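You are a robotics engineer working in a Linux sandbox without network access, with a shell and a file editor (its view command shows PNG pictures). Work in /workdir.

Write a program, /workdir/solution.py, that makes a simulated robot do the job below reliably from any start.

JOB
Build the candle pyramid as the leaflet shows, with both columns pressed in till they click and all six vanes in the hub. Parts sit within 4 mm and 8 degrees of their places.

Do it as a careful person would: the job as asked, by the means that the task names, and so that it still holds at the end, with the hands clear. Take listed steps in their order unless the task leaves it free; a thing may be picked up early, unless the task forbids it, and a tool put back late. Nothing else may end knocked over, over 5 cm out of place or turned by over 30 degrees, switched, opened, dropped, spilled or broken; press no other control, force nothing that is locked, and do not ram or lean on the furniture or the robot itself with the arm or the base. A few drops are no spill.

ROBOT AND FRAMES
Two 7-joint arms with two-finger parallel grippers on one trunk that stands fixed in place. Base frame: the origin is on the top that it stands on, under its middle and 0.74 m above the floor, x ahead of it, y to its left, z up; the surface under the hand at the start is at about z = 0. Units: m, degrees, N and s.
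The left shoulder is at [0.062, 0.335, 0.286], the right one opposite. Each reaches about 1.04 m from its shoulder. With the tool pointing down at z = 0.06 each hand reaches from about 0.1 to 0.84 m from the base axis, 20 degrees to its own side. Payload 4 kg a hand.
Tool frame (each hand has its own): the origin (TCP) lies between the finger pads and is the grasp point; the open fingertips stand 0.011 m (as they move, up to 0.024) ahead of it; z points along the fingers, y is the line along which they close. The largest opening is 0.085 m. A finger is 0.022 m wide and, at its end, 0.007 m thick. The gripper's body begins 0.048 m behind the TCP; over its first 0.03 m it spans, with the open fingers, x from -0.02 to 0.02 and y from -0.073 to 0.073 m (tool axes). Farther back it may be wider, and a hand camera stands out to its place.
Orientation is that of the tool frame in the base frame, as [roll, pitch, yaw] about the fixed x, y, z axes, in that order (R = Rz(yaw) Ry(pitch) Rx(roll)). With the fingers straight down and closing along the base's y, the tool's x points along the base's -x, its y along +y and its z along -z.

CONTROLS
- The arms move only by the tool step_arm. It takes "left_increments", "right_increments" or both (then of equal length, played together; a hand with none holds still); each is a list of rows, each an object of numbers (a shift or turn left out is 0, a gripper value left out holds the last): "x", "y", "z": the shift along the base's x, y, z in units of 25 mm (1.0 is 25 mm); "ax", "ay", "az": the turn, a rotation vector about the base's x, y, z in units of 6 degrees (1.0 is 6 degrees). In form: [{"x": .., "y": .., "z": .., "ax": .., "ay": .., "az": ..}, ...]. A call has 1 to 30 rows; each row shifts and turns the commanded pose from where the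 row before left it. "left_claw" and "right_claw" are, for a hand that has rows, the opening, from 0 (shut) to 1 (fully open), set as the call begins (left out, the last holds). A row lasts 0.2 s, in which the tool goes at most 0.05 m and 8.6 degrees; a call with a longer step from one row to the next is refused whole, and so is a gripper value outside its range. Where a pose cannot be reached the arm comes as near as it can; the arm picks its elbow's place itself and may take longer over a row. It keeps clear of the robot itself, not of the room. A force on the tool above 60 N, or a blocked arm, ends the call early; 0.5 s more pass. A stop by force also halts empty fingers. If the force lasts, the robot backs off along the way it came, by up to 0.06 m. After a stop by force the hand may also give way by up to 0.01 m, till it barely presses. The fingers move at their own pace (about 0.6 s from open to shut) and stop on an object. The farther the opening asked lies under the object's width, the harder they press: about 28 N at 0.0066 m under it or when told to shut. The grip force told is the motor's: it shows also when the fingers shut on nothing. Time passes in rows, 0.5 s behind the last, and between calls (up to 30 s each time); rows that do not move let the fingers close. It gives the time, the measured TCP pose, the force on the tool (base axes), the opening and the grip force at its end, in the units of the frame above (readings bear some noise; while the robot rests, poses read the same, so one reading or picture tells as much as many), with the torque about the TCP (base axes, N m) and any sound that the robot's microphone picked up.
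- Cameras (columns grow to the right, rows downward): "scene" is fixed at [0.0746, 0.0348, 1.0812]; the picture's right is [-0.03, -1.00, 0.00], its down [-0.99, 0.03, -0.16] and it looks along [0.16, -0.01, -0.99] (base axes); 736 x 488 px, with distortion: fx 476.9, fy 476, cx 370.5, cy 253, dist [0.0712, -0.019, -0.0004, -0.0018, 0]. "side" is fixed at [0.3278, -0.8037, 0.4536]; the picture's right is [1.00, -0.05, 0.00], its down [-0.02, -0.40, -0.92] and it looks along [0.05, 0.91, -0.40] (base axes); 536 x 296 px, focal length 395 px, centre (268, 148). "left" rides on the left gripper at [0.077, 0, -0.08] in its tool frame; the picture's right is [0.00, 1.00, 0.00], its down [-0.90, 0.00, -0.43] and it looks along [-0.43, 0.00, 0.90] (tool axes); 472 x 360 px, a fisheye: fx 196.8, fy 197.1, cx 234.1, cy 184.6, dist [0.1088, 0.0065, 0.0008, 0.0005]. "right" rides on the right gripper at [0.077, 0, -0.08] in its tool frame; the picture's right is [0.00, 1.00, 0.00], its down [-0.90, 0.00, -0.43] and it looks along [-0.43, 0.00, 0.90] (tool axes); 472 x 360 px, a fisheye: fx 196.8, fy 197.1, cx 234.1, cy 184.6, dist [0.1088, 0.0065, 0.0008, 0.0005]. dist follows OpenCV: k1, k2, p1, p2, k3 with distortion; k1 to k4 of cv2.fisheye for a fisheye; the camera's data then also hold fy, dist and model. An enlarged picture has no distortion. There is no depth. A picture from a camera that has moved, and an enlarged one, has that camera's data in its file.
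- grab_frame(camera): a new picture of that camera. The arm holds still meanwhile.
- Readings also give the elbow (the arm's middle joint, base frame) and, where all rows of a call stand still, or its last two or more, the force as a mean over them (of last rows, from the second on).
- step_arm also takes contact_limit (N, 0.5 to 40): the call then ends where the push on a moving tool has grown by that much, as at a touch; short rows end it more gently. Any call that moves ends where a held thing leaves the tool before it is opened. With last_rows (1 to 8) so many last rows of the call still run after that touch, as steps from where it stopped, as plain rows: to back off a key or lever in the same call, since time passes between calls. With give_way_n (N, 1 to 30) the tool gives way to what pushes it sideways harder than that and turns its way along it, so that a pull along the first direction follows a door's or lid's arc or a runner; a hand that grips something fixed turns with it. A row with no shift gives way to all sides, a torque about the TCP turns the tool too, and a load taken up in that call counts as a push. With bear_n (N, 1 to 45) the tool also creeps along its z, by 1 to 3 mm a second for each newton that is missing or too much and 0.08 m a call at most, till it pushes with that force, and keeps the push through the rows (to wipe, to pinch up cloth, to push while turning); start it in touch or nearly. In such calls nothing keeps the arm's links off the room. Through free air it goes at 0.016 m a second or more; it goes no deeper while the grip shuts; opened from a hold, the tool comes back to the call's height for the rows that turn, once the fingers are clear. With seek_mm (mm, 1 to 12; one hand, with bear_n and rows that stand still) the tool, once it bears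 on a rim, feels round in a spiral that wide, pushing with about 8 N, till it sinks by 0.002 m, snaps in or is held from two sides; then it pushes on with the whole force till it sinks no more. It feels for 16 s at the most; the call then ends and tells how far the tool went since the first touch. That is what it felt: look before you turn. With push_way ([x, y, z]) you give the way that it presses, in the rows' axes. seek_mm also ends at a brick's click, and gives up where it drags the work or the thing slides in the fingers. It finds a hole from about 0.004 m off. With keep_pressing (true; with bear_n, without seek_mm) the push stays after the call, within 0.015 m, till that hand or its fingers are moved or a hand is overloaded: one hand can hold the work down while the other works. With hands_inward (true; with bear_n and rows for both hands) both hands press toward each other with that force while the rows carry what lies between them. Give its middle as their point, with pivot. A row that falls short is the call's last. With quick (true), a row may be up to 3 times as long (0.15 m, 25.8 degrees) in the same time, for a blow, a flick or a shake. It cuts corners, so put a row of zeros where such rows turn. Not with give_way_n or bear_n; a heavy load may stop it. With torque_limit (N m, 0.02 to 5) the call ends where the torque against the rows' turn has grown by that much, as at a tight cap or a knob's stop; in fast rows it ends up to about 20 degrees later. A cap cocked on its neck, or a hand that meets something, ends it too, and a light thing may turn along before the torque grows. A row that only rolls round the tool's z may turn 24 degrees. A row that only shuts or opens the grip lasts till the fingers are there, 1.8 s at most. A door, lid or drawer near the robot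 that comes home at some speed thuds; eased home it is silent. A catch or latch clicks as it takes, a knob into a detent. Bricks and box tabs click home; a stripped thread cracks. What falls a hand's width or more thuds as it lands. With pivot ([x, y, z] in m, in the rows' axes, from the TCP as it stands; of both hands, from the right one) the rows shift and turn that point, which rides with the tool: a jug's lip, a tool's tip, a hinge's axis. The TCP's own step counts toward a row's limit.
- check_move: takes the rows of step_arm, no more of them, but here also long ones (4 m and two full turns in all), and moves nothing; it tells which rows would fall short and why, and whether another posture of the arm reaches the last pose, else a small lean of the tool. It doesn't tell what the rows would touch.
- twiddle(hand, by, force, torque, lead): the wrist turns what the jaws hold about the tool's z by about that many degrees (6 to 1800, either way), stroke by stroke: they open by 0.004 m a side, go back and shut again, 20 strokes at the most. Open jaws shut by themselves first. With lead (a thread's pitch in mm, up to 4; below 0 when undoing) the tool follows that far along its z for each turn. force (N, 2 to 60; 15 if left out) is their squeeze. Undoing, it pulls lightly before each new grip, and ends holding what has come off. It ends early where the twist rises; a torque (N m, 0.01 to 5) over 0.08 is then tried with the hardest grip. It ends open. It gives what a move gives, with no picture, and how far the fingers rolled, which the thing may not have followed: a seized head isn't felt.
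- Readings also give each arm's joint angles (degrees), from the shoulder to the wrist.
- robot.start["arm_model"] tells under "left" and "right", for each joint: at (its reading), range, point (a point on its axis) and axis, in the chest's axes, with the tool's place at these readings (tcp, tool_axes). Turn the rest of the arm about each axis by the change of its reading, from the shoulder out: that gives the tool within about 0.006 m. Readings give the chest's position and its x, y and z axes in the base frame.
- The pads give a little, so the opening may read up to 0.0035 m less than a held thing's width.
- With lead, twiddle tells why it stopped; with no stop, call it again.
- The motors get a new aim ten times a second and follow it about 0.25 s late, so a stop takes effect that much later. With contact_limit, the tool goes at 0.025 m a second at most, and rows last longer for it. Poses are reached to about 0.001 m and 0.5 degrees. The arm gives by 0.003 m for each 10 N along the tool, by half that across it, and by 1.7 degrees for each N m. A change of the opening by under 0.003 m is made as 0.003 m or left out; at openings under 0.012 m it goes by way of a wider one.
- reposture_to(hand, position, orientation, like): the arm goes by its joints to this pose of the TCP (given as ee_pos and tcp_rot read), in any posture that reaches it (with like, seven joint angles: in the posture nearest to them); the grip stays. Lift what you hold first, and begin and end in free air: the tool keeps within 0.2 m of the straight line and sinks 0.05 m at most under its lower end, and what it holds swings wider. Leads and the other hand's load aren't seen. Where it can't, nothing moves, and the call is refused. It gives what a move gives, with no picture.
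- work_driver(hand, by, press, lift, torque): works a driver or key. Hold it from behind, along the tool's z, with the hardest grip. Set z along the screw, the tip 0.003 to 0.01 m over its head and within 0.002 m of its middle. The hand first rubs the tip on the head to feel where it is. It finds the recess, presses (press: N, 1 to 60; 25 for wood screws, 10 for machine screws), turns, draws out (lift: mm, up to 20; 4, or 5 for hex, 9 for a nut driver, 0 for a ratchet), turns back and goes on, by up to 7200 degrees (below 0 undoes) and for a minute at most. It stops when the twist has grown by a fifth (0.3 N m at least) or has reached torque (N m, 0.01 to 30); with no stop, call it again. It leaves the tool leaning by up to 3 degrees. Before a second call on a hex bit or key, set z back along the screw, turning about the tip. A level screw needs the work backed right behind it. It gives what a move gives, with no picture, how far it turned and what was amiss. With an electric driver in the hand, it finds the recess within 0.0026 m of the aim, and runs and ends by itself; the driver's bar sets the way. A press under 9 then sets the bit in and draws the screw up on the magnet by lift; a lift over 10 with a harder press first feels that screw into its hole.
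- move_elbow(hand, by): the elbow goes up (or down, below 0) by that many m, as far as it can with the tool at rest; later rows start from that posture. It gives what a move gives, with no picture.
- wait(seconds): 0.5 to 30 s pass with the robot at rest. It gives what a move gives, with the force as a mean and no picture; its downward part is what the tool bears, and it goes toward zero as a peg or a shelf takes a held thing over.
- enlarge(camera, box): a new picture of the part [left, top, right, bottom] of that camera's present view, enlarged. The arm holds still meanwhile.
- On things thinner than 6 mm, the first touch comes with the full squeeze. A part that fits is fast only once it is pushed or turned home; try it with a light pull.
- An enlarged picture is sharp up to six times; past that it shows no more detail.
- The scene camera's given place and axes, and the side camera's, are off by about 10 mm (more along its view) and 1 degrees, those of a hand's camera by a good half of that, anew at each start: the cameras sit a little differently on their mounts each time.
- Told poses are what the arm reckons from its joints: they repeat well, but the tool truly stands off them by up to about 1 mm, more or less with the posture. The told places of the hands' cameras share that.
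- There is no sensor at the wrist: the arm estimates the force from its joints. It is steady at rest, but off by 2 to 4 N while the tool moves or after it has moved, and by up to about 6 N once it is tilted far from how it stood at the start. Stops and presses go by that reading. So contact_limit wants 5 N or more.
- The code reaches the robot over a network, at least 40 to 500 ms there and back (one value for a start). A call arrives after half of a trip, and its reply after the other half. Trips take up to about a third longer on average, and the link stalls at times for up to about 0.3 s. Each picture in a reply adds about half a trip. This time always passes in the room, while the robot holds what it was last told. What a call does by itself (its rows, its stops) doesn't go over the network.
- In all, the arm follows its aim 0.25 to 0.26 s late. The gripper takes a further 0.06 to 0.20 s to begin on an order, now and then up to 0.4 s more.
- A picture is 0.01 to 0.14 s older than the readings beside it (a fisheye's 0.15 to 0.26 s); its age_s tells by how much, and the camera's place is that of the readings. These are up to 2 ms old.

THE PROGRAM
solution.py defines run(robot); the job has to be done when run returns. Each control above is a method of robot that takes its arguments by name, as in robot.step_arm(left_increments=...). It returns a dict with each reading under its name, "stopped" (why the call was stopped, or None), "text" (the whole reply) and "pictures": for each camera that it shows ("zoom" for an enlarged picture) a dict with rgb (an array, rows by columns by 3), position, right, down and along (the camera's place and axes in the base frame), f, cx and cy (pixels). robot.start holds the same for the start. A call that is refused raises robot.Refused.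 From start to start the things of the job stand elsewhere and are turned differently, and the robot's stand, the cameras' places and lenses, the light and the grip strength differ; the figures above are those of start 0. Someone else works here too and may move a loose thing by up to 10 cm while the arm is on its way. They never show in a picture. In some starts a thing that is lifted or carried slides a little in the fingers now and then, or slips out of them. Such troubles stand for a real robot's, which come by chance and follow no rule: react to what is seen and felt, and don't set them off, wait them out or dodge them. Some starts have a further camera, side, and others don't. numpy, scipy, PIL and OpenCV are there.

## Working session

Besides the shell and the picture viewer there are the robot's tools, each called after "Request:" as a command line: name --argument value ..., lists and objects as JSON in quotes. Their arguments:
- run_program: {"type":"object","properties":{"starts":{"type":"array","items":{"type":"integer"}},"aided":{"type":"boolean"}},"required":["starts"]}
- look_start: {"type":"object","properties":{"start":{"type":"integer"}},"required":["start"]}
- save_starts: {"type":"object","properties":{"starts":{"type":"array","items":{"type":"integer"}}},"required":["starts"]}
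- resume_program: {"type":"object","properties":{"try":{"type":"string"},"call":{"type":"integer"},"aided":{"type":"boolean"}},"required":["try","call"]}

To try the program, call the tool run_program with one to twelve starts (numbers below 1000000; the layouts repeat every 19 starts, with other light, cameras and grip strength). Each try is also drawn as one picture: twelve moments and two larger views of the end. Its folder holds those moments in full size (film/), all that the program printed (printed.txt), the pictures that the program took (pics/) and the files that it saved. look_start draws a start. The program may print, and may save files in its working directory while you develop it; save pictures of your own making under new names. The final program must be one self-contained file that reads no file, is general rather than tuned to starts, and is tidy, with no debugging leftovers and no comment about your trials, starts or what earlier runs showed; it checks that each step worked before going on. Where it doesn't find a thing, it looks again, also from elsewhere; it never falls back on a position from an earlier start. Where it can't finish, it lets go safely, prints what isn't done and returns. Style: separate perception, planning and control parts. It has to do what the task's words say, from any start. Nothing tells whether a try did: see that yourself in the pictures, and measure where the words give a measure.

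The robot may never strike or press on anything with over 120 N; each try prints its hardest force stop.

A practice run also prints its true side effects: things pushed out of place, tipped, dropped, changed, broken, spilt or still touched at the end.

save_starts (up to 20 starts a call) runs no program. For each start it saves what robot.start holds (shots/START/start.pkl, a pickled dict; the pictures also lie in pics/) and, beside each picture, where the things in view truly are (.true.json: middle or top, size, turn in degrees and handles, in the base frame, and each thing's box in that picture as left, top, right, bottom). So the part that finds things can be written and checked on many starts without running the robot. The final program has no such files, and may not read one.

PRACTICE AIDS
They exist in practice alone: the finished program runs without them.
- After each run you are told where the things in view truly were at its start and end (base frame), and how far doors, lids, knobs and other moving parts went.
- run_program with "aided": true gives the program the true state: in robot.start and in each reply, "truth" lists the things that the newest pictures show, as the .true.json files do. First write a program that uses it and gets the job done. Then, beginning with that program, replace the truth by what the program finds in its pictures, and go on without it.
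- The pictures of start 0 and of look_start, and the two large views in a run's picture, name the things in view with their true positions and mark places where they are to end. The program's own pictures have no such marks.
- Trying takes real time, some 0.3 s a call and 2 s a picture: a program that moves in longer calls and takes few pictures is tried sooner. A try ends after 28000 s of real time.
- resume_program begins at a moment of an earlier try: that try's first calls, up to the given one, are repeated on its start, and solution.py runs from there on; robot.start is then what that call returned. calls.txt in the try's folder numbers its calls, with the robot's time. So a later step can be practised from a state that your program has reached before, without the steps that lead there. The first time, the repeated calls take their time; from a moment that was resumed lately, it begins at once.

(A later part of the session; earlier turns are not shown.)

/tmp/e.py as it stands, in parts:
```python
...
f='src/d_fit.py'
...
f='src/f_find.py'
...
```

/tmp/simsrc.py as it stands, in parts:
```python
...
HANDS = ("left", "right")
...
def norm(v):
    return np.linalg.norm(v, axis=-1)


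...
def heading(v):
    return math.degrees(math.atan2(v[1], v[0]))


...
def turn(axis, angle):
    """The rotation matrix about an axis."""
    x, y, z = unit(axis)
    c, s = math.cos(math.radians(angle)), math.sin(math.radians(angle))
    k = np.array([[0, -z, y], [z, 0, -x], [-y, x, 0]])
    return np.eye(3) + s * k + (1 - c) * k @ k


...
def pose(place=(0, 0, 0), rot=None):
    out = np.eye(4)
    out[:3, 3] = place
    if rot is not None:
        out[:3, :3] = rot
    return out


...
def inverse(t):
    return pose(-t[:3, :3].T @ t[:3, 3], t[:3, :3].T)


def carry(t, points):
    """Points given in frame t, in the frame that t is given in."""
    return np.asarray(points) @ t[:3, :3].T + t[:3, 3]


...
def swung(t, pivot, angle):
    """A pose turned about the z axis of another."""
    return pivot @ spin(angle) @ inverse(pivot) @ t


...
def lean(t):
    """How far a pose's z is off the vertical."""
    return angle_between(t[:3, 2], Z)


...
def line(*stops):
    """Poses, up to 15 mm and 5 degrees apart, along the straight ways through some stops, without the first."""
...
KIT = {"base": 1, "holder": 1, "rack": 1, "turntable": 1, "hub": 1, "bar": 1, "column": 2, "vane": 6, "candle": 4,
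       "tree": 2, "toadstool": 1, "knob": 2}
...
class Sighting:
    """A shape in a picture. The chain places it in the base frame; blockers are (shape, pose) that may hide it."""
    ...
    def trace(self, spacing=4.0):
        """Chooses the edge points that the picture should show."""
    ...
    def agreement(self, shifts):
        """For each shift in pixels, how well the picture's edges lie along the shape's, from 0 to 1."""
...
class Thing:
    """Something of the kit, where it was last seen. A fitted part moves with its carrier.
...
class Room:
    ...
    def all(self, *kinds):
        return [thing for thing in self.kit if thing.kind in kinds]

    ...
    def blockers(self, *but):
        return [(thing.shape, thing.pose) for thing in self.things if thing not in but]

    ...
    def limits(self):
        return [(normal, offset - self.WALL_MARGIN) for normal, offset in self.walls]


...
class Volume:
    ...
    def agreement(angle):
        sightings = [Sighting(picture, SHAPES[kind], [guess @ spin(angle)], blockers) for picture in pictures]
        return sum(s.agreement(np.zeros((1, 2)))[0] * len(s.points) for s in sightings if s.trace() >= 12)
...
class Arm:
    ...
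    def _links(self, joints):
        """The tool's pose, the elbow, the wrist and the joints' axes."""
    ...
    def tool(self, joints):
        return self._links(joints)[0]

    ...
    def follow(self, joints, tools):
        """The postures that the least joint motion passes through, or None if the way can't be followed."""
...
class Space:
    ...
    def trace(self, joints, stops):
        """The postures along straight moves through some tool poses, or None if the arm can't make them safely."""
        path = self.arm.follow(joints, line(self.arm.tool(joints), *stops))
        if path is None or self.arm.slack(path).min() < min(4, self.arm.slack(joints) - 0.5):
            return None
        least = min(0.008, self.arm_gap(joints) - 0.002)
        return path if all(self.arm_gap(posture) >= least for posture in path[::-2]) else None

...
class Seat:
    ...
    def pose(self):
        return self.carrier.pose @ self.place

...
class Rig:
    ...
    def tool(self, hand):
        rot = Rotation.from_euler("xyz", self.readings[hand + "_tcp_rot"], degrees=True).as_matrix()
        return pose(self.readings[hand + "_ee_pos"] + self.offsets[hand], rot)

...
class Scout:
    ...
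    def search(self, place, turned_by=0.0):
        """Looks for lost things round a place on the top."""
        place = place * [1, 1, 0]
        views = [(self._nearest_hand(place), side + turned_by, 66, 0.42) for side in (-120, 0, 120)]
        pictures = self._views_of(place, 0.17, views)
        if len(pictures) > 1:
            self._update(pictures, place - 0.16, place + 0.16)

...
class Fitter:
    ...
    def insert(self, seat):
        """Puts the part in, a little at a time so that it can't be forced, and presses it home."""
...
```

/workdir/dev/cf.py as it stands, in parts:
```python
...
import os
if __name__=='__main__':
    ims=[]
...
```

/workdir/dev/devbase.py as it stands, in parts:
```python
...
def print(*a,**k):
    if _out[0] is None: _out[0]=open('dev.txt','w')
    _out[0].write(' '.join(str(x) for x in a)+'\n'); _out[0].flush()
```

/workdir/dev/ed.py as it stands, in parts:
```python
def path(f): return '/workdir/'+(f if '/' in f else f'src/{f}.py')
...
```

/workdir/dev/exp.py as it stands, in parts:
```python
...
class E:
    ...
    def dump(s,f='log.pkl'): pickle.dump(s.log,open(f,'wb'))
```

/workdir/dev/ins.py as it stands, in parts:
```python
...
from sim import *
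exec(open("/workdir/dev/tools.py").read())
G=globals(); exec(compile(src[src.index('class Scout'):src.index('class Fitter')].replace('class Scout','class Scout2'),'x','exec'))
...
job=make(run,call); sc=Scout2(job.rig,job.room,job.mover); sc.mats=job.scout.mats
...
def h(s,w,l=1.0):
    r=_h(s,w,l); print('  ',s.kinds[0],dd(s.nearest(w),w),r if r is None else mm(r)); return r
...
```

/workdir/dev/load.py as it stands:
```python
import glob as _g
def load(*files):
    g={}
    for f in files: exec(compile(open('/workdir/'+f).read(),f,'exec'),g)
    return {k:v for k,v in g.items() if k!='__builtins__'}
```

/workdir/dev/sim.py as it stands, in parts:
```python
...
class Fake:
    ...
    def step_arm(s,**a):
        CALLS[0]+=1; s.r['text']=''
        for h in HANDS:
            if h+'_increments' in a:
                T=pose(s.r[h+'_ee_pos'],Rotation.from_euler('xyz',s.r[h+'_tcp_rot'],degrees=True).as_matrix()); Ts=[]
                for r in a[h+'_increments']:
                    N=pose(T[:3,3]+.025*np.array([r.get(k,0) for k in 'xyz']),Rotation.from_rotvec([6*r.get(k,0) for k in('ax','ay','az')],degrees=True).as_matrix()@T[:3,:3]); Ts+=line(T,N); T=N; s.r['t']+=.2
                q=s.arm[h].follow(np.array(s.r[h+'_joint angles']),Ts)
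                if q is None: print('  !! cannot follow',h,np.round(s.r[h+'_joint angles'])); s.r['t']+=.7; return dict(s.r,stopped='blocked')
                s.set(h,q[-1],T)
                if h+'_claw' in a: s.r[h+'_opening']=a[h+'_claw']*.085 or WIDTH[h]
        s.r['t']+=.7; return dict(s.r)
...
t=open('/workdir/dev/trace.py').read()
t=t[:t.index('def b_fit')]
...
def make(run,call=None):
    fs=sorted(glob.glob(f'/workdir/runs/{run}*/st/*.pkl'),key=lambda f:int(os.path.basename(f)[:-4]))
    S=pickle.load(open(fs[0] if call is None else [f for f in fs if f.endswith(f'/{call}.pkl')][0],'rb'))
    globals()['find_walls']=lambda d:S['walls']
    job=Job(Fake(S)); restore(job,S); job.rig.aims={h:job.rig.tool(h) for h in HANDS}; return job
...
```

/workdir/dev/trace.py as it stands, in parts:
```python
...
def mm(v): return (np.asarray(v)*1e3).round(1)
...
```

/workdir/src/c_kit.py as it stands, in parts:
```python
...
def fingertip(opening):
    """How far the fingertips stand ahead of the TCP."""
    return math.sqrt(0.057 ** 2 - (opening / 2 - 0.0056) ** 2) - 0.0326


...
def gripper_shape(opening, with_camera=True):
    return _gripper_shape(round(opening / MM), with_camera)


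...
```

View /workdir/view/a.png

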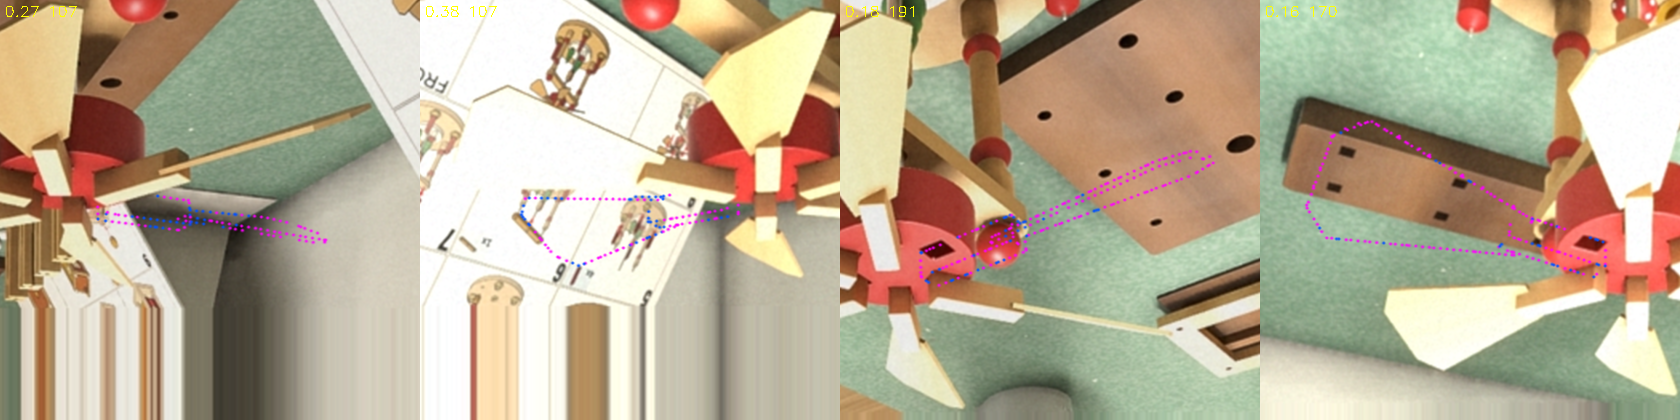

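```bash
cd /workdir/dev; cat > /tmp/q4.py <<'E'
import sys; sys.path.insert(0,'/workdir/dev'); sys.argv=['','023_start55','952','253']
s=open('/workdir/dev/ins.py').read(); exec(s[:s.index('_h=Seat')])
hub,=job.room.all('hub'); riders=[t for t in job.room.things if t.carrier is hub]
def ag(a):
    S=[Sighting(p,t.shape,[swung(t.pose,hub.pose,a)],job.room.blockers(hub,*riders)) for p in pics for t in (hub,*riders)]
    return sum(s.agreement(np.zeros((1,2)))[0]*len(s.points) for s in S if s.trace()>=12)
for b in range(-180,180,60): print(b,[round(ag(b+a)) for a in (-6,-4,-2,0,2,4,6,10,20,30,40,50)])
for c in sorted(int(f[:-4]) for f in os.listdir('/workdir/runs/023_start55/st')):
    if c>600:
        j=make('023_start55',c); h,=j.room.all('hub'); print(c,'hub %.1f'%heading(h.pose[:3,0]),[round(heading(s.pose[:3,0])) for s in j.steps[-1] if s.part])
E
python3 /tmp/q4.py
```

```text
-180 [412, 534, 758, 1127, 1098, 739, 593, 426, 408, 399, 368, 418]
-120 [499, 657, 904, 1148, 1052, 775, 642, 467, 420, 383, 385, 421]
-60 [583, 751, 898, 1087, 1002, 805, 681, 515, 406, 389, 407, 432]
0 [574, 701, 885, 1186, 1079, 838, 711, 504, 423, 371, 398, 456]
60 [561, 689, 839, 1002, 1002, 785, 623, 489, 413, 394, 382, 445]
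120 [499, 682, 905, 1057, 990, 792, 601, 438, 390, 380, 369, 382]
625 hub -57.8 []
657 hub -59.7 [-120]
670 hub -59.7 [-120]
684 hub -59.7 [-120]
701 hub -59.7 [-120]
708 hub -59.7 [-120]
743 hub -60.4 [60, -120]
778 hub -61.2 [59, 119, -121]
788 hub -61.2 [59, 119, -121]
795 hub -61.2 [59, 119, -121]
827 hub -62.8 [-63, 57, 117, -123]
841 hub -62.8 [-63, 57, 117, -123]
848 hub -62.8 [-63, 57, 117, -123]
880 hub -64.1 [-64, 56, 116, 176, -124]
892 hub -64.1 [-64, 56, 116, 176, -124]
900 hub -64.1 [-64, 56, 116, 176, -124]
911 hub -64.1 [-64, 56, 116, 176, -124]
918 hub -64.1 [-64, 56, 116, 176, -124]
952 hub -64.5 [-64, 56, 116, 176, -124]
964 hub 175.3 [175, -65, 55, 115]
1002 hub 175.3 [175, -65, 55, 115]
1013 hub 175.3 [175, -65, 55, 115]
1022 hub 175.3 [175, -65, 55, 115]
1024 hub 175.3 [175, -65, 55, 115]
1026 hub 175.3 [175, -65, 55, 115]
1037 hub 175.3 [175, -65, 55, 115]
1045 hub 175.3 [175, -65, 55, 115]
1047 hub 175.3 [175, -65, 55, 115]
1049 hub 175.3 [175, -65, 55, 115]
1066 hub 175.3 [175, -65, 55, 115]
1073 hub 175.3 [175, -65, 55, 115]
```

```bash
cd /workdir/dev; grep -n "VANE\|\"vane\"" ../src/c_kit.py | cut -c1-220; grep -n "def fingertip" -A5 ../src/c_kit.py; cat > mv.py <<'E'
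"""mv.py RUN A B: logged moves"""
import pickle,sys,glob,numpy as np
def moves(run):
    f=open(glob.glob(f'/workdir/runs/{run}*/moves.pkl')[0],'rb'); out=[]
    while True:
        try: out.append(pickle.load(f))
        except EOFError: return out
if __name__=='__main__':
    np.set_printoptions(precision=1,suppress=True,linewidth=200)
    for c,name,a,q0,T0,q1,st in moves(sys.argv[1]):
        if int(sys.argv[2])<=c<=int(sys.argv[3]):
            h=a.get('hand') or [k[:-11] for k in a if k.endswith('_increments')][0]
            rows=a.get(h+'_increments',[]); s=np.array([sum(r.get(k,0) for r in rows) for k in('x','y','z','ax','ay','az')])*np.repeat([25,6],3)
            print(c,name[:4],h,T0[h][:3,3]*1e3,len(rows),s,{k:round(v,3) for k,v in a.items() if isinstance(v,(int,float))},q1[h].round(),(st or '')[:50])
E
python3 mv.py 023_start55 880 892; ls ../runs/023_start55 ../runs/023_start55/film | head -40
```

```text
10:BAR_TOP, HUB_TOP, HUB_REACH, VANE_PEG = 10.0, 21.8, 18.0, 12.3
57:    return Shape("vane", [block((-4.05, 30.5), (-3.97, 3.97), (0, 9.4), "wood"),
58:                          block((-3.9, 3.9), (-3.75, 3.75), (-VANE_PEG, 0), "wood"),
76:KIT = {"base": 1, "holder": 1, "rack": 1, "turntable": 1, "hub": 1, "bar": 1, "column": 2, "vane": 6, "candle": 4,
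79:OUTLINE_PERIODS = {"holder": 180, "rack": 180, "bar": 180, "vane": 360}
82:         "vane": [(-34, 9), (0, 0), (89, 0), (-89, 0), (150, 0)], "candle": [(0, 0), (0, 90)],
108:def fingertip(opening):
109-    """How far the fingertips stand ahead of the TCP."""
110-    return math.sqrt(0.057 ** 2 - (opening / 2 - 0.0056) ** 2) - 0.0326
111-
112-
113-def gripper_blocks(opening):
881 step left [300.  200.3 261. ] 4 [-3.7  6.8 49.  -0.  -0.   0. ] {} [ 69. -19.  30. 120.  12.  64. -39.] 
882 repo left [296.3 207.2 310. ] 0 [0 0 0 0 0 0] {} [ -1. -53.  86. 116.  -1.  88. 112.] 
883 step left [ 74.8 497.  309.8] 9 [  -0.2    0.4 -234.4    0.1    0.    -0. ] {} [ 10. -76. 116. 125.  29.  64. 117.] 
884 step left [ 74.7 497.6  75.2] 1 [0 0 0 0 0 0] {'left_claw': 0.355} [ 10. -75. 115. 125.  29.  64. 117.] 
886 step left [ 74.7 497.6  75.2] 2 [ 0.8 -2.5  1.   0.9  0.5  0.1] {} [ 10. -75. 115. 126.  29.  63. 117.] 
887 step left [ 75.6 495.2  76. ] 19 [ 56.2 -30.4 -45.2  -0.    0.1   0. ] {'contact_limit': 9} [ 16. -80. 124. 135.  38.  46. 111.] 
888 step left [131.6 464.5  30.7] 5 [ 5.3 -2.4 -3.9 -0.   0.1  0. ] {} [ 17. -80. 125. 136.  40.  44. 110.] 
889 step left [137.  461.9  26.6] 2 [-0.1  0.2  0.2  0.  -0.1  0. ] {} [ 17. -80. 125. 136.  40.  44. 110.] 
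890 step left [136.9 461.9  26.6] 1 [0 0 0 0 0 0] {'left_claw': 0.0} [ 17. -80. 125. 136.  40.  44. 110.] 
891 step left [136.9 461.9  26.6] 1 [0 0 0 0 0 0] {'left_claw': 0.225} [ 17. -80. 125. 136.  40.  44. 110.] 
892 step left [136.9 461.9  26.6] 12 [-14.2   7.6  38.5   0.1  -0.4  -0.1] {} [ 13. -76. 118. 135.  33.  51. 111.] 
../runs/023_start55:
calls.txt
dev.txt
film
film.png
lg
moves.pkl
pics
printed.txt
solution.py
st

../runs/023_start55/film:
00_0s.png
01_57s.png
02_148s.png
03_299s.png
04_467s.png
05_726s.png
06_995s.png
07_1230s.png
08_1519s.png
09_2076s.png
10_2569s.png
11_3046s.png
```

```bash
cd /workdir/dev; sed -n 52,62p ../src/c_kit.py; cat > /tmp/q5.py <<'E'
import sys; sys.path.insert(0,'/workdir/dev')
from sim import *
from mv import moves
from PIL import Image,ImageDraw
def sketch(part,tool,opening,title):
    im=Image.new('RGB',(800,300),'white'); d=ImageDraw.Draw(im); S=5
    for k,(ax,off) in enumerate(((0,200),(1,600))):
        Fr=pose(carry(tool,fingertip(opening)*Z)*[1,1,0],turn(Z,heading(part.pose[:3,0])))
        P=lambda p:(off+p[ax]*1e3*S,270-p[2]*1e3*S)
        for sh,T,col in ((part.shape,part.pose,'orange'),(gripper_shape(opening,False),tool,'black')):
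            for so in sh.solids[:6]:
                pts=np.array([P(p) for p in carry(inverse(Fr)@T,so.corners)],np.float32); h=cv2.convexHull(pts)[:,0]
                if abs(h[:,0]-off).min()<150: d.polygon([tuple(np.clip(q,[off-199,0],[off+199,300])) for q in h],outline=col)
    d.line((0,270,800,270),'green'); d.text((4,4),title,'red'); return np.array(im)[...,::-1]
ims=[]
for run,call,close in (('023_start55',880,890),('023_start55',900,None),('023_start55',778,786),('023_start50',835,842),('023_start50',711,None),('023_start55',1049,None)):
    job=make(run,call); M=[m for m in moves(run) if m[0]>call and any(m[2].get(h+'_claw')==0 for h in HANDS)][0]
    h='left' if 'left_claw' in M[2] else 'right'; T=M[4][h]
    v=min(job.room.all('vane'),key=lambda t:norm(t.middle-T[:3,3])); G=inverse(v.pose)@T
    ims.append(sketch(v,T,.02,f'{run} {call} tip {mm(carry(G,fingertip(.008)*Z))} z {G[:3,2].round(2)} y {G[:3,1].round(2)} lean {lean(v.pose):.0f}'))
cv2.imwrite('/workdir/view/a.png',np.vstack([np.hstack(ims[i:i+2]) for i in (0,2,4)]))
E
python3 /tmp/q5.py; awk '/PLAN.* c711 /,/PLAN.* c780 /' ../runs/023_start50/dev.txt | grep "PLAN\|picked\|confirm\|LOSE"; awk '/PLAN.* c835 /,/END/' ../runs/023_start50/dev.txt | grep -v "^    \|press" | cut -c1-200 | head -50
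```

```text
                               turned([(10.6, 27)] + rounded(10.6, 27.4, 0, 80, 7, 0.73), "red")])


def vane_shape():
    blade = [(x, side * width) for x, width in ((23.9, 6.95), (80.6, 20.1), (88.7, 12.1)) for side in (1, -1)]
    return Shape("vane", [block((-4.05, 30.5), (-3.97, 3.97), (0, 9.4), "wood"),
                          block((-3.9, 3.9), (-3.75, 3.75), (-VANE_PEG, 0), "wood"),
                          prism(blade, -1.6, 0, "wood", pose([0, 0, 5.5 * MM], turn(X, 30)))])


SHAPES = {shape.name: shape for shape in (
PLAN t1352 c711 vane [474.6 497.9   7.2] lean 39 left Seat cost 10/147 tilt 11 side -167 cpu 106
 confirm 0.80 [ 0.4 -0.4  0. ] 0.7 pic 188
 LOSE vane loose [475.9 502.1  11.8]
PLAN t1397 c728 vane [475.8 490.2   6.8] lean 30 left Seat cost 6/153 tilt 11 side -168 cpu 109
 confirm 0.77 [0.4 0.1 0. ] 1.1 pic 192
 picked t1415 c736 opening 8.0
PLAN t1447 c757 vane [491.4 355.2   7.2] lean 38 left Spot cost 10/244 tilt 23 side 68 cpu 128
 confirm 0.87 [-0.7  0.6 -0.1] 1.0 pic 200
 picked t1479 c765 opening 9.9
 LOSE vane held [360.3 479.7  10.8]
PLAN t1519 c780 vane [362.4 478.    6.6] lean 31 left Seat cost 10/122 tilt 13 side -178 cpu 131
PLAN t1634 c835 vane [359.8 480.3   7.4] lean 38 left Seat cost 10/158 tilt 10 side -86 cpu 150
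 confirm 0.79 [0.3 0.6 0. ] 1.3 pic 220
  >> call 842 step_arm t=1650 stopped in row 1 (left hand): the force on the tool passed its limit at 60 N (the readings are from after the stop); the commanded pose is now the measured one ['stopped 
 picked t1652 c843 opening 8.0
 meas l sup 0.16 0.86 0.88 part [ 0.9 -0.3  1.7 -1.4  3.2  0.3] guide [-0.1 -0.2 -0.3  0.4  0.4  0.9] off [-1.7  0.8 83.6] 3.4 pic 221
 watch True t1667 c848 side -61 (own -165) elev 28 dist 0.28 cpu 0.5
 meas lr sup 0.11 0.89 0.89 part [ 0.8 -0.  -0.7 -0.1 -2.9 -0.1] guide [-0.3 -0.1  0.2 -0.7 -0.5 -0.9] off [ 0.3  0.2 22.5] 2.6 pic 222
 watch True t1672 c852 side -101 (own -165) elev 28 dist 0.28 cpu 0.4
 meas lr sup 0.17 0.89 0.89 part [-0.7  0.   0.8  0.7 -3.1  0.4] guide [ 0.1  0.2 -0.1  0.1 -0.3  0.3] off [-1.2 -0.1 25.2] 2.7 pic 224
 watch True t1678 c856 side -41 (own -165) elev 28 dist 0.28 cpu 0.4
 meas lr sup 0.22 0.84 0.84 part [  2.7   0.   -3.    0.4 -16.3   0.4] guide [ 0.1 -0.1 -0.  -0.   0.2  0. ] off [ 1.   0.9 21.4] 16.5 pic 226
 meas lr sup 0.15 0.00 0.00 part [ 0.8 -1.3  0.5 -3.4  3.2  2.2] guide [0. 0. 0. 0. 0. 0.] off [ 1.   0.6 69.7] 5.3 pic 228
 LOSE vane held [359.9 479.2  13.8]
Setback: the vane and its seat weren't seen well.
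 park right True t1702 c868
 park left True t1724 c877
INSPECT t1727 c879 pics 230 .. 233 cpu 165
SURVEY t1754 c886 lost [] ba90 ho96 ra91 tu68 hu93 ba91 co85 co85 va84 va87 va88 va82 va89 va81 ca94 ca96 ca99 ca97 tr48 tr43 to90 kn88 kn99 cpu 167

PLAN t1754 c886 vane [354.1 477.7  11.8] lean 86 left Spot cost 40/227 tilt 10 side 94 cpu 180
 confirm 0.77 [-0.5  0.4 -0.1] 2.0 pic 237
 picked t1783 c894 opening 9.9
 meas l sup 0.91 0.00 0.00 part [-0.9  1.3 -0.  -1.3  0.  -0.3] guide [0. 0. 0. 0. 0. 0.] off [ 0.1  0.1 69.2] 1.5 pic 238
 LOSE vane held [360.6 480.5   8.9]
SURVEY t1823 c910 lost [] ba90 ho96 ra91 tu68 hu93 ba91 co85 co85 va84 va87 va88 va79 va89 va81 ca94 ca96 ca99 ca97 tr48 tr43 to90 kn88 kn99 cpu 182

PLAN t1823 c910 vane [359.9 488.9  11.9] lean 86 left Spot cost 30/149 tilt 16 side -175 cpu 205
 confirm 0.80 [-0.   0.3 -0. ] 2.8 pic 242
 picked t1863 c918 opening 9.9
 meas l sup 0.57 0.00 0.00 part [ 0.1 -1.4 -0.1 -0.6  0.2 -0.8] guide [0. 0. 0. 0. 0. 0.] off [ 0.1 -0.9 71.7] 1.0 pic 243
  >> call 922 step_arm t=1871 stopped in row 9 (left hand): the force on the tool changed by as much as was asked; the commanded pose now lies on the row's line, as far along as the tool got ["stopped
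 LOSE vane held [359.7 479.6  14.2]
SURVEY t1894 c931 lost [] ba90 ho96 ra91 tu68 hu93 ba91 co85 co85 va84 va87 va88 va74 va89 va81 ca94 ca96 ca99 ca97 tr48 tr43 to90 kn88 kn99 cpu 207

PLAN t1894 c931 vane [360.2 479.9  11.8] lean 86 left Spot cost 10/221 tilt 10 side 135 cpu 220
 confirm 0.79 [ 0.2  0.4 -0. ] 3.1 pic 247
 picked t1922 c939 opening 9.9
 meas l sup 0.77 0.00 0.00 part [ 0.2 -0.2  0.1 -0.7  1.  -3.9] guide [0. 0. 0. 0. 0. 0.] off [ 0.8 -0.7 69.6] 3.7 pic 248
 LOSE vane held [ 160.2 -240.8   10. ]
Setback: reposture_to was refused: it found no way there; nothing moved.
 park left True t1954 c949
SURVEY t1968 c955 lost [] ba90 ho96 ra91 tu68 hu93 ba91 co85 co85 va84 va87 va88 va93 va89 va81 ca94 ca96 ca99 ca97 tr48 tr43 to90 kn88 kn99 cpu 224

PLAN t1968 c955 vane [ 159.6 -242.2    7.4] lean 38 left Seat cost 18/307 tilt 5 side 6 cpu 225
 park right True t1973 c956
 confirm 0.71 [-0.  1.  0.] 1.6 pic 252
 picked t1990 c964 opening 8.3
 meas l sup 0.62 0.84 0.84 part [-1.4 -1.4 -0.4 -7.7  1.  -0.1] guide [ 0.4  0.6 -0.9  0.2  0.8  0.2] off [-3.8 -1.4 82.4] 7.8 pic 253
 watch True t2021 c973 side -61 (own -166) elev 28 dist 0.28 cpu 0.5
 meas lr sup 0.70 0.83 0.83 part [ 1.6  0.2 -2.2 -0.2 -2.6 -0.7] guide [-0.  -0.1  0.8 -0.3 -1.  -0.2] off [ 0.9  1.9 21.5] 1.5 pic 254
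```

View /workdir/view/a.png

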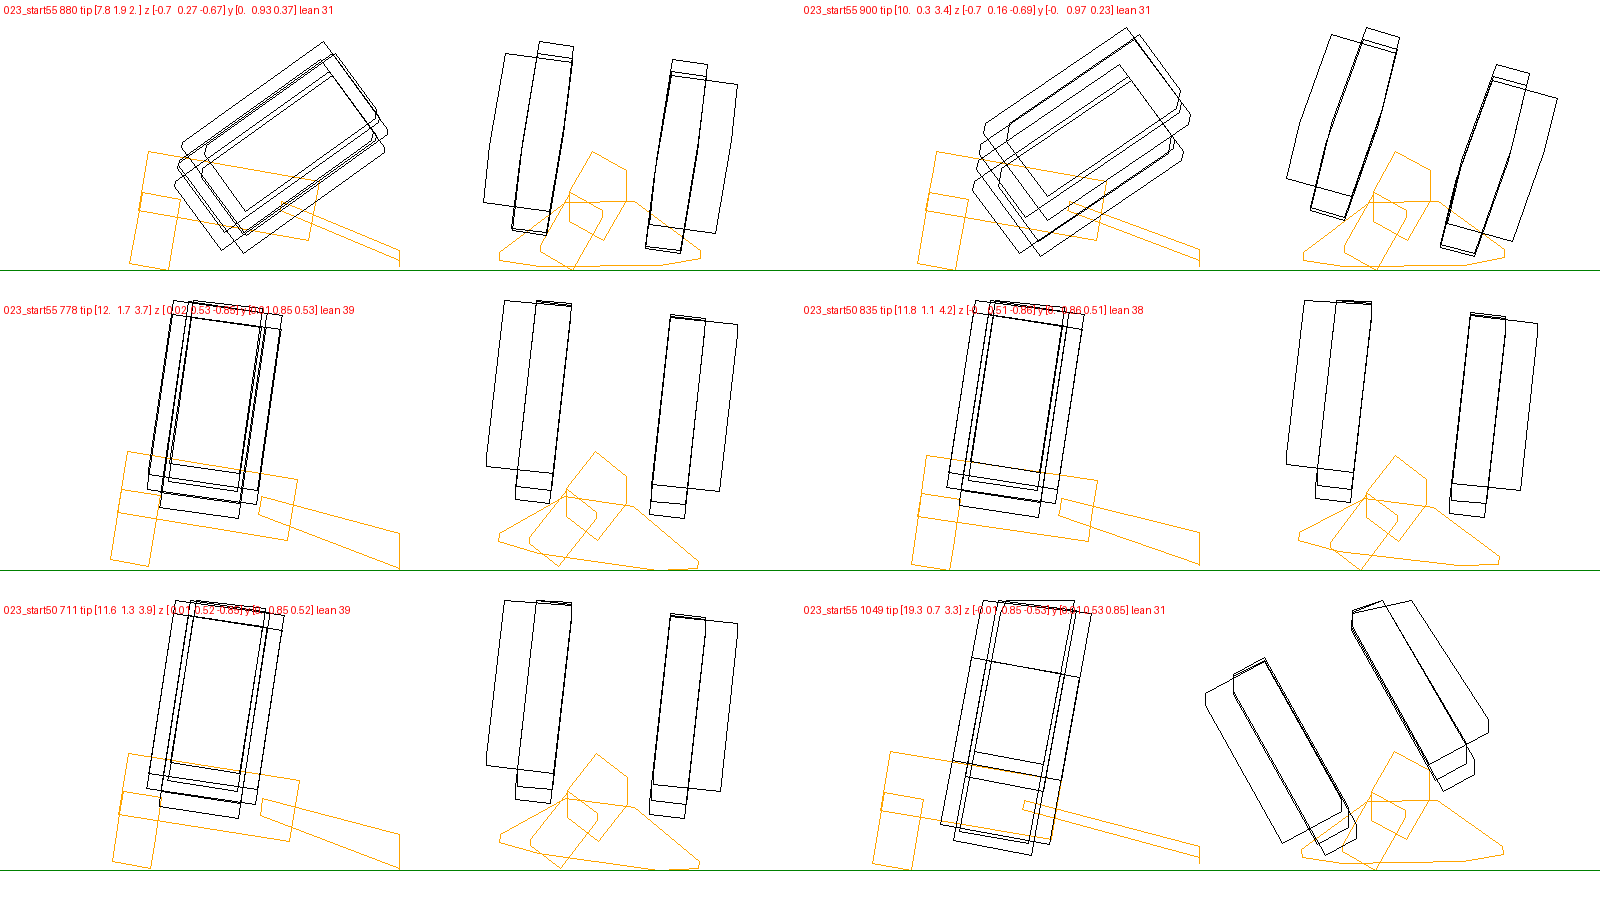

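```bash
cd /workdir/dev; cat > vs.py <<'E'
"""vane pick statistics"""
from lg import *
import re,os
kinds=[k for k,n in KIT.items() for _ in range(n)]; rows=[]
for d in sorted(sum((glob.glob(f'/workdir/runs/{r}*') for r in sys.argv[1:]),[])):
    for blk in open(d+'/dev.txt').read().split('\nPLAN ')[1:]:
        w=blk.split(); m=re.search(r'confirm .* pic (\d+)',blk)
        if w[2]!='vane' or not m or "isn't where" in blk.split('picked')[0]: continue
        try: p=pickle.load(open(f'{d}/lg/{m[1]}.pkl','rb'))
        except FileNotFoundError: continue
        c=max(c for c in (int(f[:-4]) for f in os.listdir(d+'/st')) if c<=int(w[1][1:])); S=pickle.load(open(f'{d}/st/{c}.pkl','rb'))
        mid=np.array([float(v) for v in re.search(r'\[(.*?)\]',blk)[1].split()])*1e-3
        v=min((Thing('vane',e[0]) for k,e in zip(kinds,S['kit']) if k=='vane' and e[0] is not None),key=lambda t:norm(t.middle-mid))
        G=inverse(v.pose)@p['T'][p['hand']]; a=math.degrees(math.atan2(G[2,1],G[1,1])); sl=(a+45)%90-45
        op=re.search(r'picked.*opening (\S+)',blk); sup=re.search(r'meas \w+ sup (\S+) \S+ \S+ part (\[.*?\])',blk); sb=re.search(r'Setback: (.*)',blk)
        rows.append((round(abs(sl)),d[-11:],w[1],'lean',round(lean(v.pose)),'Spot' if 'Spot' in blk[:90] else '',op and op[1],sup and sup[1],'F60' if '60 N' in blk else '',sb[1][:30] if sb else ''))
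from collections import Counter
ok=Counter((r[0]+3)//7*7 for r in rows if not r[-1] and not r[-2]); print(sorted(ok.items()))
for r in sorted(rows):
    if r[-1] or r[-2] or r[0]>26: print(*r)
E
python3 vs.py 017 019 023
```

```text
[(0, 29), (7, 13), (14, 10), (21, 17), (28, 9), (35, 20), (42, 1)]
0 017_start20 c731 lean 6  8.0 0.82  no vane could be taken.
0 017_start22 c980 lean 5  8.1 0.90  no vane could be taken.
0 017_start24 c780 lean 5  8.0 0.73  no vane could be taken.
0 017_start26 c615 lean 32  7.9 0.46  the vane and its seat weren't 
0 019_start52 c842 lean 87 Spot 10.1 0.94  the left hand didn't arrive: s
0 023_start50 c931 lean 86 Spot 9.9 0.77  reposture_to was refused: it f
14 023_start55 c1073 lean 38  8.1 0.62  the vane and its seat weren't 
14 023_start55 c900 lean 31 Spot None None  the fingers missed the vane.
22 017_start23 c682 lean 37  8.4 None  the left hand didn't arrive: s
22 023_start39 c687 lean 37  7.9 0.66  the vane wasn't seen in its se
22 023_start55 c1002 lean 31 Spot None None  the fingers missed the vane.
22 023_start55 c1026 lean 30 Spot None None  the fingers missed the vane.
22 023_start55 c657 lean 37 Spot None None  the vane isn't in the fingers.
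22 023_start55 c880 lean 31 Spot None None  the fingers missed the vane.
27 023_start56 c781 lean 29  8.4 0.66  
28 017_start24 c741 lean 30  8.0 0.73  
28 019_start52 c709 lean 30  7.9 0.63  
28 023_start50 c728 lean 30  8.0 0.77  
29 019_start51 c829 lean 31  None None  the fingers missed the vane.
29 019_start52 c618 lean 31  7.9 0.79  
29 023_start39 c624 lean 31  7.9 0.66  
29 023_start50 c646 lean 31  8.0 0.78  
29 023_start56 c765 lean 31  None None  the vane isn't in the fingers.
30 017_start20 c670 lean 31  8.0 0.67 F60 
30 019_start49 c735 lean 31  8.1 0.67  
30 019_start52 c929 lean 31  7.9 0.56  
32 017_start20 c602 lean 38  8.0 0.80  
32 017_start20 c636 lean 38  8.0 0.33  
32 017_start21 c634 lean 38  8.1 0.68  
32 017_start24 c637 lean 40  8.0 0.70  the vane wasn't seen in its se
32 017_start24 c711 lean 39  8.0 0.78  
32 017_start26 c586 lean 39  7.9 0.84  
32 019_start47 c745 lean 39  7.9 0.70  
32 019_start48 c667 lean 38  8.4 0.80  
32 019_start48 c703 lean 39  8.1 0.79  
32 019_start48 c865 lean 38  8.1 0.75  
32 019_start49 c704 lean 38  8.4 0.81  
32 019_start51 c644 lean 38  7.9 0.70  
32 019_start51 c708 lean 39  7.9 0.85  
32 019_start51 c797 lean 38 Spot 7.9 0.72  the vane can't be brought to i
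32 023_start39 c578 lean 38  7.9 0.70  the vane wasn't seen in its se
32 023_start39 c768 lean 40 Spot 10.0 0.57  reposture_to was refused: it f
32 023_start50 c679 lean 38  8.0 0.84  
32 023_start50 c711 lean 39  None None  the fingers missed the vane.
32 023_start50 c757 lean 38 Spot 9.9 0.80  
32 023_start50 c835 lean 38  8.0 0.16 F60 the vane and its seat weren't 
32 023_start50 c955 lean 38  8.3 0.62  
32 023_start53 c680 lean 35  8.5 0.74  
32 023_start53 c787 lean 38 Spot 9.9 0.63  
32 023_start55 c1049 lean 31 Spot 10.5 0.82  
32 023_start55 c743 lean 39  8.1 0.63  
32 023_start55 c778 lean 39  None None F60 the fingers missed the vane.
32 023_start56 c814 lean 38  8.4 0.66  
45 019_start52 c648 lean 135 Spot 8.3 0.79  
```

```bash
cd /workdir/dev; for a in "39 776 780" "50 941 945" "56 286 296" "56 353 358"; do set -- $a; echo "== $1"; python3 mv.py 023_start$1 $2 $3; done; grep -h -B3 -A3 "refused" ../runs/023_start{39,56}/dev.txt | cut -c1-200;  grep -h "refus" ../runs/023_start*/calls.txt
```

```text
== 39
776 step left [166.6 321.8  36.2] 5 [-4.5 -0.2 -5.5 -0.  -0.   0. ] {} [ -2.  45.  -1. 135.  -1.  40. 146.] 
777 step left [162.1 321.6  30.8] 1 [0 0 0 0 0 0] {'left_claw': 0.0} [ -2.  45.  -1. 135.  -1.  40. 146.] 
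778 step left [162.1 321.6  30.8] 8 [ 0.2  0.1 30.1  0.   0.  -0. ] {} [ -1.  39.  -1. 135.  -2.  46. 147.] 
779 step left [162.4 321.6  61. ] 5 [49.8 -1.9 34.1  0.   0.   0.1] {} [ -1.  35.  -1. 125.  -1.  60. 146.] 
== 50
942 step left [299.8 476.4 130. ] 30 [ -13.  -435.   300.    -3.   -32.6  -80.9] {} [-20. -22. -37. 105. -38.  70. -62.] 
943 step left [299.8 476.4 130. ] 25 [-104.6 -268.8 -328.5   -1.7  -18.5  -45.9] {} [ 69.  36.  -5. 120.  22. -16. -94.] 
945 step left [ 182.6 -227.7  101.3] 8 [ -1.9  -0.4 -59.   -0.8  -2.3   3.1] {} [ 79.  45.   4. 122.  10. -29. -89.] 
== 56
286 step left [ 219.4 -238.9   29.3] 8 [-0.   0.  30.  -0.1  0.  -0. ] {} [100.  45.  24. 105.  24.   9. -64.] 
287 step left [ 219.4 -238.9   59.5] 10 [ -1.1   0.1  41.5   4.1  -3.8 -44.3] {} [ 59.  39. -19. 106.  45.  10. -24.] 
289 step left [ 218.2 -238.7  100.7] 8 [  0.   -1.1 -56.    0.8  -0.   -0.5] {} [ 66.  44.  -8. 107.  46.   2. -26.] 
290 step left [ 217.9 -240.    44.6] 10 [  0.3   0.4 -12.9  -0.   -0.   -0. ] {'contact_limit': 8} [ 68.  46.  -6. 107.  46.  -1. -26.] 
291 step left [ 218.2 -239.7   31.7] 1 [0 0 0 0 0 0] {'left_claw': 0.332} [ 68.  46.  -6. 107.  46.  -1. -26.] 
292 step left [ 218.2 -239.7   31.7] 10 [-1.4  9.2 35.8  0.1  0.   0.1] {} [ 64.  41. -12. 108.  46.   4. -25.] 
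293 step left [ 216.7 -230.2   67.6] 21 [ 99.8 534.9 292.4  28.3   4.1  -1.3] {} [ -65.   24. -115.  111.   20.   76.   37.] stopped in row 18 (left hand): the arm was blocked
294 step left [295.9 201.5 314.1] 8 [-13.9 -84.4 -39.8  -4.5  -0.1   0.6] {} [ -48.   18. -100.  115.   14.   60.   34.] 
295 step left [282.2 117.3 274.5] 3 [18.7  0.3 -3.4  0.   0.2 -0. ] {} [-43.  18. -93. 113.  14.  60.  36.] 
296 repo left [301.  117.7 271. ] 0 [0 0 0 0 0 0] {} [-10.  -5.  -1.  99.  -6.  88. -66.] 
== 56
353 step right [ 219.  -230.7   24.3] 2 [ 0.   0.1 -0.3  0.  -0.  -0. ] {} [  83.   60.   25.  116.    2.   57. -153.] 
354 step right [ 219.  -230.7   23.9] 1 [0 0 0 0 0 0] {'right_claw': 0.0} [  83.   60.   26.  116.    2.   57. -153.] 
355 step right [ 219.  -230.7   23.9] 8 [-0.  -0.  29.8 -0.  -0.3  0. ] {} [  84.   56.   27.  117.    4.   60. -152.] 
356 step right [ 219.  -230.5   53.8] 10 [ -0.2  -3.3 196.2  -0.   -0.    0. ] {} [  89.   29.   34.  114.   14.   89. -150.] 
358 step right [ 218.8 -233.7  250. ] 2 [-1.1 -6.6  4.   0.   0.  -0.1] {} [  89.   28.   34.  115.   15.   89. -150.] 
 picked t1418 c778 opening 10.0
 meas l sup 0.57 0.00 0.00 part [ 0.7  2.7 -0.  -0.2 -0.7 -5. ] guide [0. 0. 0. 0. 0. 0.] off [ 0.6  1.1 67.9] 5.1 pic 203
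 LOSE vane held [360.7 421.4  13.6]
Setback: reposture_to was refused: it found no way there; nothing moved.
SURVEY t1445 c792 lost [] ba88 ho92 ra91 tu81 hu82 ba91 co87 co86 va86 va82 va72 va90 va86 va71 ca92 ca91 ca94 ca92 tr52 tr74 to89 kn96 kn98 cpu 160

PLAN t1445 c792 vane [364.8 418.5  12.2] lean 91 left Spot cost 60/169 tilt 14 side 38 cpu 185
--
 picked t793 c355 opening 20.6
 meas r sup 0.95 0.00 0.00 part [ 2.2  0.3 -0.5  0.5  1.9 -0.2] guide [0. 0. 0. 0. 0. 0.] off [-0.7  0.6 68.1] 1.9 pic 110
 LOSE tree held [159.5 -79.9  13.8]
Setback: reposture_to was refused: it found no way there; nothing moved.
 park right True t824 c368
SURVEY t844 c375 lost [] ba90 ho90 ra91 tu89 hu96 ba98 co86 co86 va91 va91 va90 va90 va87 va85 ca97 ca97 ca96 ca95 tr61 tr79 to88 kn87 kn84 cpu 95
```

```bash
cd /workdir/dev; cat > el.py <<'E'
from sim import *
from mv import moves
def load_moves(runs):
    D=[]
    for run in runs:
        job=make(run); prevT={}
        for c,name,a,q0,T0,q1,st in moves(run):
            if name!='step_arm' or st: continue
            h=[k[:-11] for k in a if k.endswith('_increments')][0]; arm=job.rig.arms[h]; T=arm.tool(q0[h]); Ts=[]
            for r in a[h+'_increments']:
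                T=pose(T[:3,3]+.025*np.array([r.get(k,0) for k in 'xyz']),Rotation.from_rotvec([6*r.get(k,0) for k in('ax','ay','az')],degrees=True).as_matrix()@T[:3,:3]); Ts.append(T)
            if norm(arm.tool(q1[h])[:3,3]-T[:3,3])<.01: D.append((run,c,h,arm,q0[h],Ts,q1[h]))
    return D
if __name__=='__main__':
    D=load_moves(['023_start%d'%k for k in (39,50,53,54,55,56)]); pickle.dump([(r,c,h,q0,Ts,q1) for r,c,h,a,q0,Ts,q1 in D],open('/tmp/mv.pkl','wb'))
    R=[]
    for run,c,h,arm,q0,Ts,q1 in D:
        L=norm(Ts[-1][:3,3]-arm.tool(q0)[:3,3])
        p=arm.follow(q0,line(arm.tool(q0),*Ts))
        if p is None: print('none',run,c); continue
        e=norm(arm._links(p[-1])[1]-arm._links(q1)[1]); R.append((e,L,run,c,h,len(Ts),q0,p[-1],q1))
    E=np.array([r[:2] for r in R])
    for lo,hi in ((0,.005),(.005,.05),(.05,.15),(.15,.3),(.3,.5),(.5,2)):
        m=(E[:,1]>=lo)&(E[:,1]<hi); print(lo,hi,m.sum(),mm(np.percentile(E[m,0],[50,90,99,100])))
    for r in sorted(R,key=lambda r:-r[0])[:14]: print(mm(r[:2]),*r[2:6],r[6].round(),r[7].round(),r[8].round())
    print(arm.limits.T)
E
python3 el.py
```

```text
0 0.005 1846 [ 0.7  2.3  4.4 15.8]
0.005 0.05 989 [ 1.1  3.6  7.3 41. ]
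0.05 0.15 469 [ 2.1  6.2 12.9 26.5]
0.15 0.3 277 [ 4.1  8.8 45.1 55.6]
0.3 0.5 197 [ 4.7  8.3 13.8 24.8]
0.5 2 51 [ 5.3 10.  11.8 13. ]
[ 55.6 247.6] 023_start54 240 left 27 [ 26.  43. -15.  96.   6.  32. 134.] [94. 48. -1. 96. 46. 77. 30.] [104.  49.  15.  96.  37.  71.  37.]
[ 48.7 218.1] 023_start55 165 left 19 [  1.   6. -27. 115.   3.  60. 136.] [ 47.  33. -16. 117.   9.  57.  -9.] [ 59.  32.  -0. 117.   1.  56.   1.]
[ 47.4 191.5] 023_start53 271 left 9 [ 23.  12.  25.  92. -20.  78. -84.] [-11.  33.  23. 124. -48.  79. -12.] [-22.  32.   6. 124. -45.  72. -18.]
[ 44.3 265.2] 023_start39 752 right 18 [ 17.  20.  -3.  86. -32.  89. -63.] [  -5.  -77.  -24.  130.  -47.   72. -159.] [ -11.  -79.  -19.  130.  -50.   79. -153.]
[41.  38.1] 023_start50 840 left 11 [-15.  25.  26. 131. -41.  33. 161.] [-19.  31.  19. 132. -51.  26. 169.] [-30.  30.   4. 132. -38.  20. 156.]
[ 30.2 268.1] 023_start53 618 left 18 [-32.  40. -29.  94. -32.  93. -46.] [  21.   32.  -20.  129.   18.   47. -124.] [  29.   30.  -11.  129.   12.   46. -117.]
[ 26.6 178.6] 023_start53 765 left 18 [-25.  10. -42. 115.  14.  54. -15.] [-23.  11. -67. 101.  11.  73.  70.] [-24.  15. -72. 100.  15.  74.  66.]
[ 26.5 106.8] 023_start54 747 right 25 [ -6.  -2. -20.  97.   1.  92.  15.] [ -29.  -24.  -38.  108.  -18.   86. -147.] [ -36.  -26.  -40.  107.  -20.   88. -142.]
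[ 25.5 249.4] 023_start54 153 right 17 [ 43.  12. -11. 107.   2.  61. -99.] [ 17.  27.  -9. 129.   1.  49.  -9.] [ 10.  28. -18. 129.   5.  49. -14.]
[ 24.8 454.4] 023_start53 531 left 21 [-22.  28.  -7. 121. -54.  79. -29.] [  68.   37.  -14.  121.   -6.   -6. -158.] [  63.   39.  -21.  121.  -35.   -8. -128.]
[ 23.2 162.9] 023_start54 789 right 30 [-25.  -2. -35.  97.  -0.  92.   5.] [ 34. -36. -11. 121.  -1.  76. 161.] [ 39. -35. -11. 121.   1.  76. 156.]
[21.  58.7] 023_start54 243 left 8 [104.  48.  15.  97.  37.  71.  37.] [105.  56.  15.  96.  37.  67.  32.] [101.  56.  10.  95.  41.  69.  29.]
[ 19.9 484.2] 023_start53 539 left 23 [  67.   41.  -17.  116.  -37.   -5. -126.] [-30.  15. -40. 112. -21.  68. -63.] [-35.  17. -46. 111. -18.  68. -65.]
[ 19.4 272. ] 023_start50 512 left 13 [  81.   32.   47.  138.  -37.   37. -138.] [ 105.  -11.   68.  109.   11.   87. -174.] [  98.   -8.   65.  110.   10.   85. -170.]
[[-175. -126. -175.    2. -175. -117. -175.]
 [ 175.  126.  175.  145.  175.  117.  175.]]
```

```bash
cd /workdir/dev; cat > /tmp/q6.py <<'E'
import sys; sys.path.insert(0,'/workdir/dev')
from sim import *
from mv import moves
job=make('023_start56',277); arm=job.rig.arms['left']; print(job.room.walls)
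c,name,a,q0,T0,q1,st=[m for m in moves('023_start56') if m[0]==293][0]; h='left'
T=arm.tool(q0[h]); Ts=[]
for r in a[h+'_increments']:
    T=pose(T[:3,3]+.025*np.array([r.get(k,0) for k in 'xyz']),Rotation.from_rotvec([6*r.get(k,0) for k in('ax','ay','az')],degrees=True).as_matrix()@T[:3,:3]); Ts.append(T)
p=arm.follow(q0[h],line(arm.tool(q0[h]),*Ts))
for q in p[::6]: print(q.round(),mm(arm.tool(q)[:3,3]),mm(arm._links(q)[1]))
print('real',q1[h],mm(arm.tool(q1[h])[:3,3]),mm(arm._links(q1[h])[1]),st)
E
python3 /tmp/q6.py; grep -A6 "PLAN.* c277" ../runs/023_start56/dev.txt | cut -c1-400
```

```text
[(array([1., 0., 0.]), np.float64(0.7364814229311698)), (array([0., 1., 0.]), np.float64(0.5446295752212578))]
[ 61.  40. -15. 108.  46.   7. -24.] [ 218.5 -231.7   78. ] [189.   92.8 608.6]
[ 51.  35. -28. 108.  42.  16. -18.] [ 223.9 -209.4  124.3] [210.6 142.8 631.3]
[ 37.  29. -39. 114.  36.  23.  -9.] [ 235.8 -144.4  154. ] [221.4 206.4 654.3]
[ 20.  23. -52. 117.  26.  31.   4.] [248.6 -74.8 185.8] [212.1 274.  674.1]
[ -1.  16. -65. 119.  14.  40.  20.] [261.3  -5.2 217.6] [174.6 331.  690.7]
[-29.   6. -78. 118.  -1.  50.  43.] [274.1  64.4 249.3] [ 98.2 350.7 704.3]
[-40. -10. -64. 116. -18.  65.  75.] [286.9 134.  281.1] [  5.2 284.5 700.5]
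[-41. -12. -51. 112. -15.  75.  86.] [299.6 203.7 312.9] [ -6.7 272.5 697.3]
[-43. -11. -44. 107. -10.  82.  94.] [312.  271.  343.7] [ -0.2 273.2 698.4]
real [ -65.1   24.5 -114.6  110.9   20.4   75.5   37.3] [315.9 203.9 309.3] [133.5 488.2 668.7] stopped in row 18 (left hand): the arm was blocked (upper arm on something outside); the commanded pose is now the measured one
PLAN t615 c277 tree [ 220.8 -241.2    8.7] lean 101 left Spot cost 29/150 tilt 31 side -45 cpu 77
 park right True t628 c278
 confirm 0.71 [ 0.   0.8 -0.1] 0.2 pic 79
 picked t644 c286 opening 20.3
 meas l sup 0.74 0.00 0.00 part [ 1.3 -0.3  0.8 -0.4  0.7  0. ] guide [0. 0. 0. 0. 0. 0.] off [-0.   0.9 68. ] 1.1 pic 80
 LOSE tree held [ 219.9 -240.3    9.1]
  >> call 293 step_arm t=661 stopped in row 18 (left hand): the arm was blocked (upper arm on something outside); the commanded pose is now the measured one ['the left upper arm leant on something, up to 27 N', 'stopped in row 18 (left hand): the arm was blocked (upper arm on something outside); the commanded pose is now the measured one']
```

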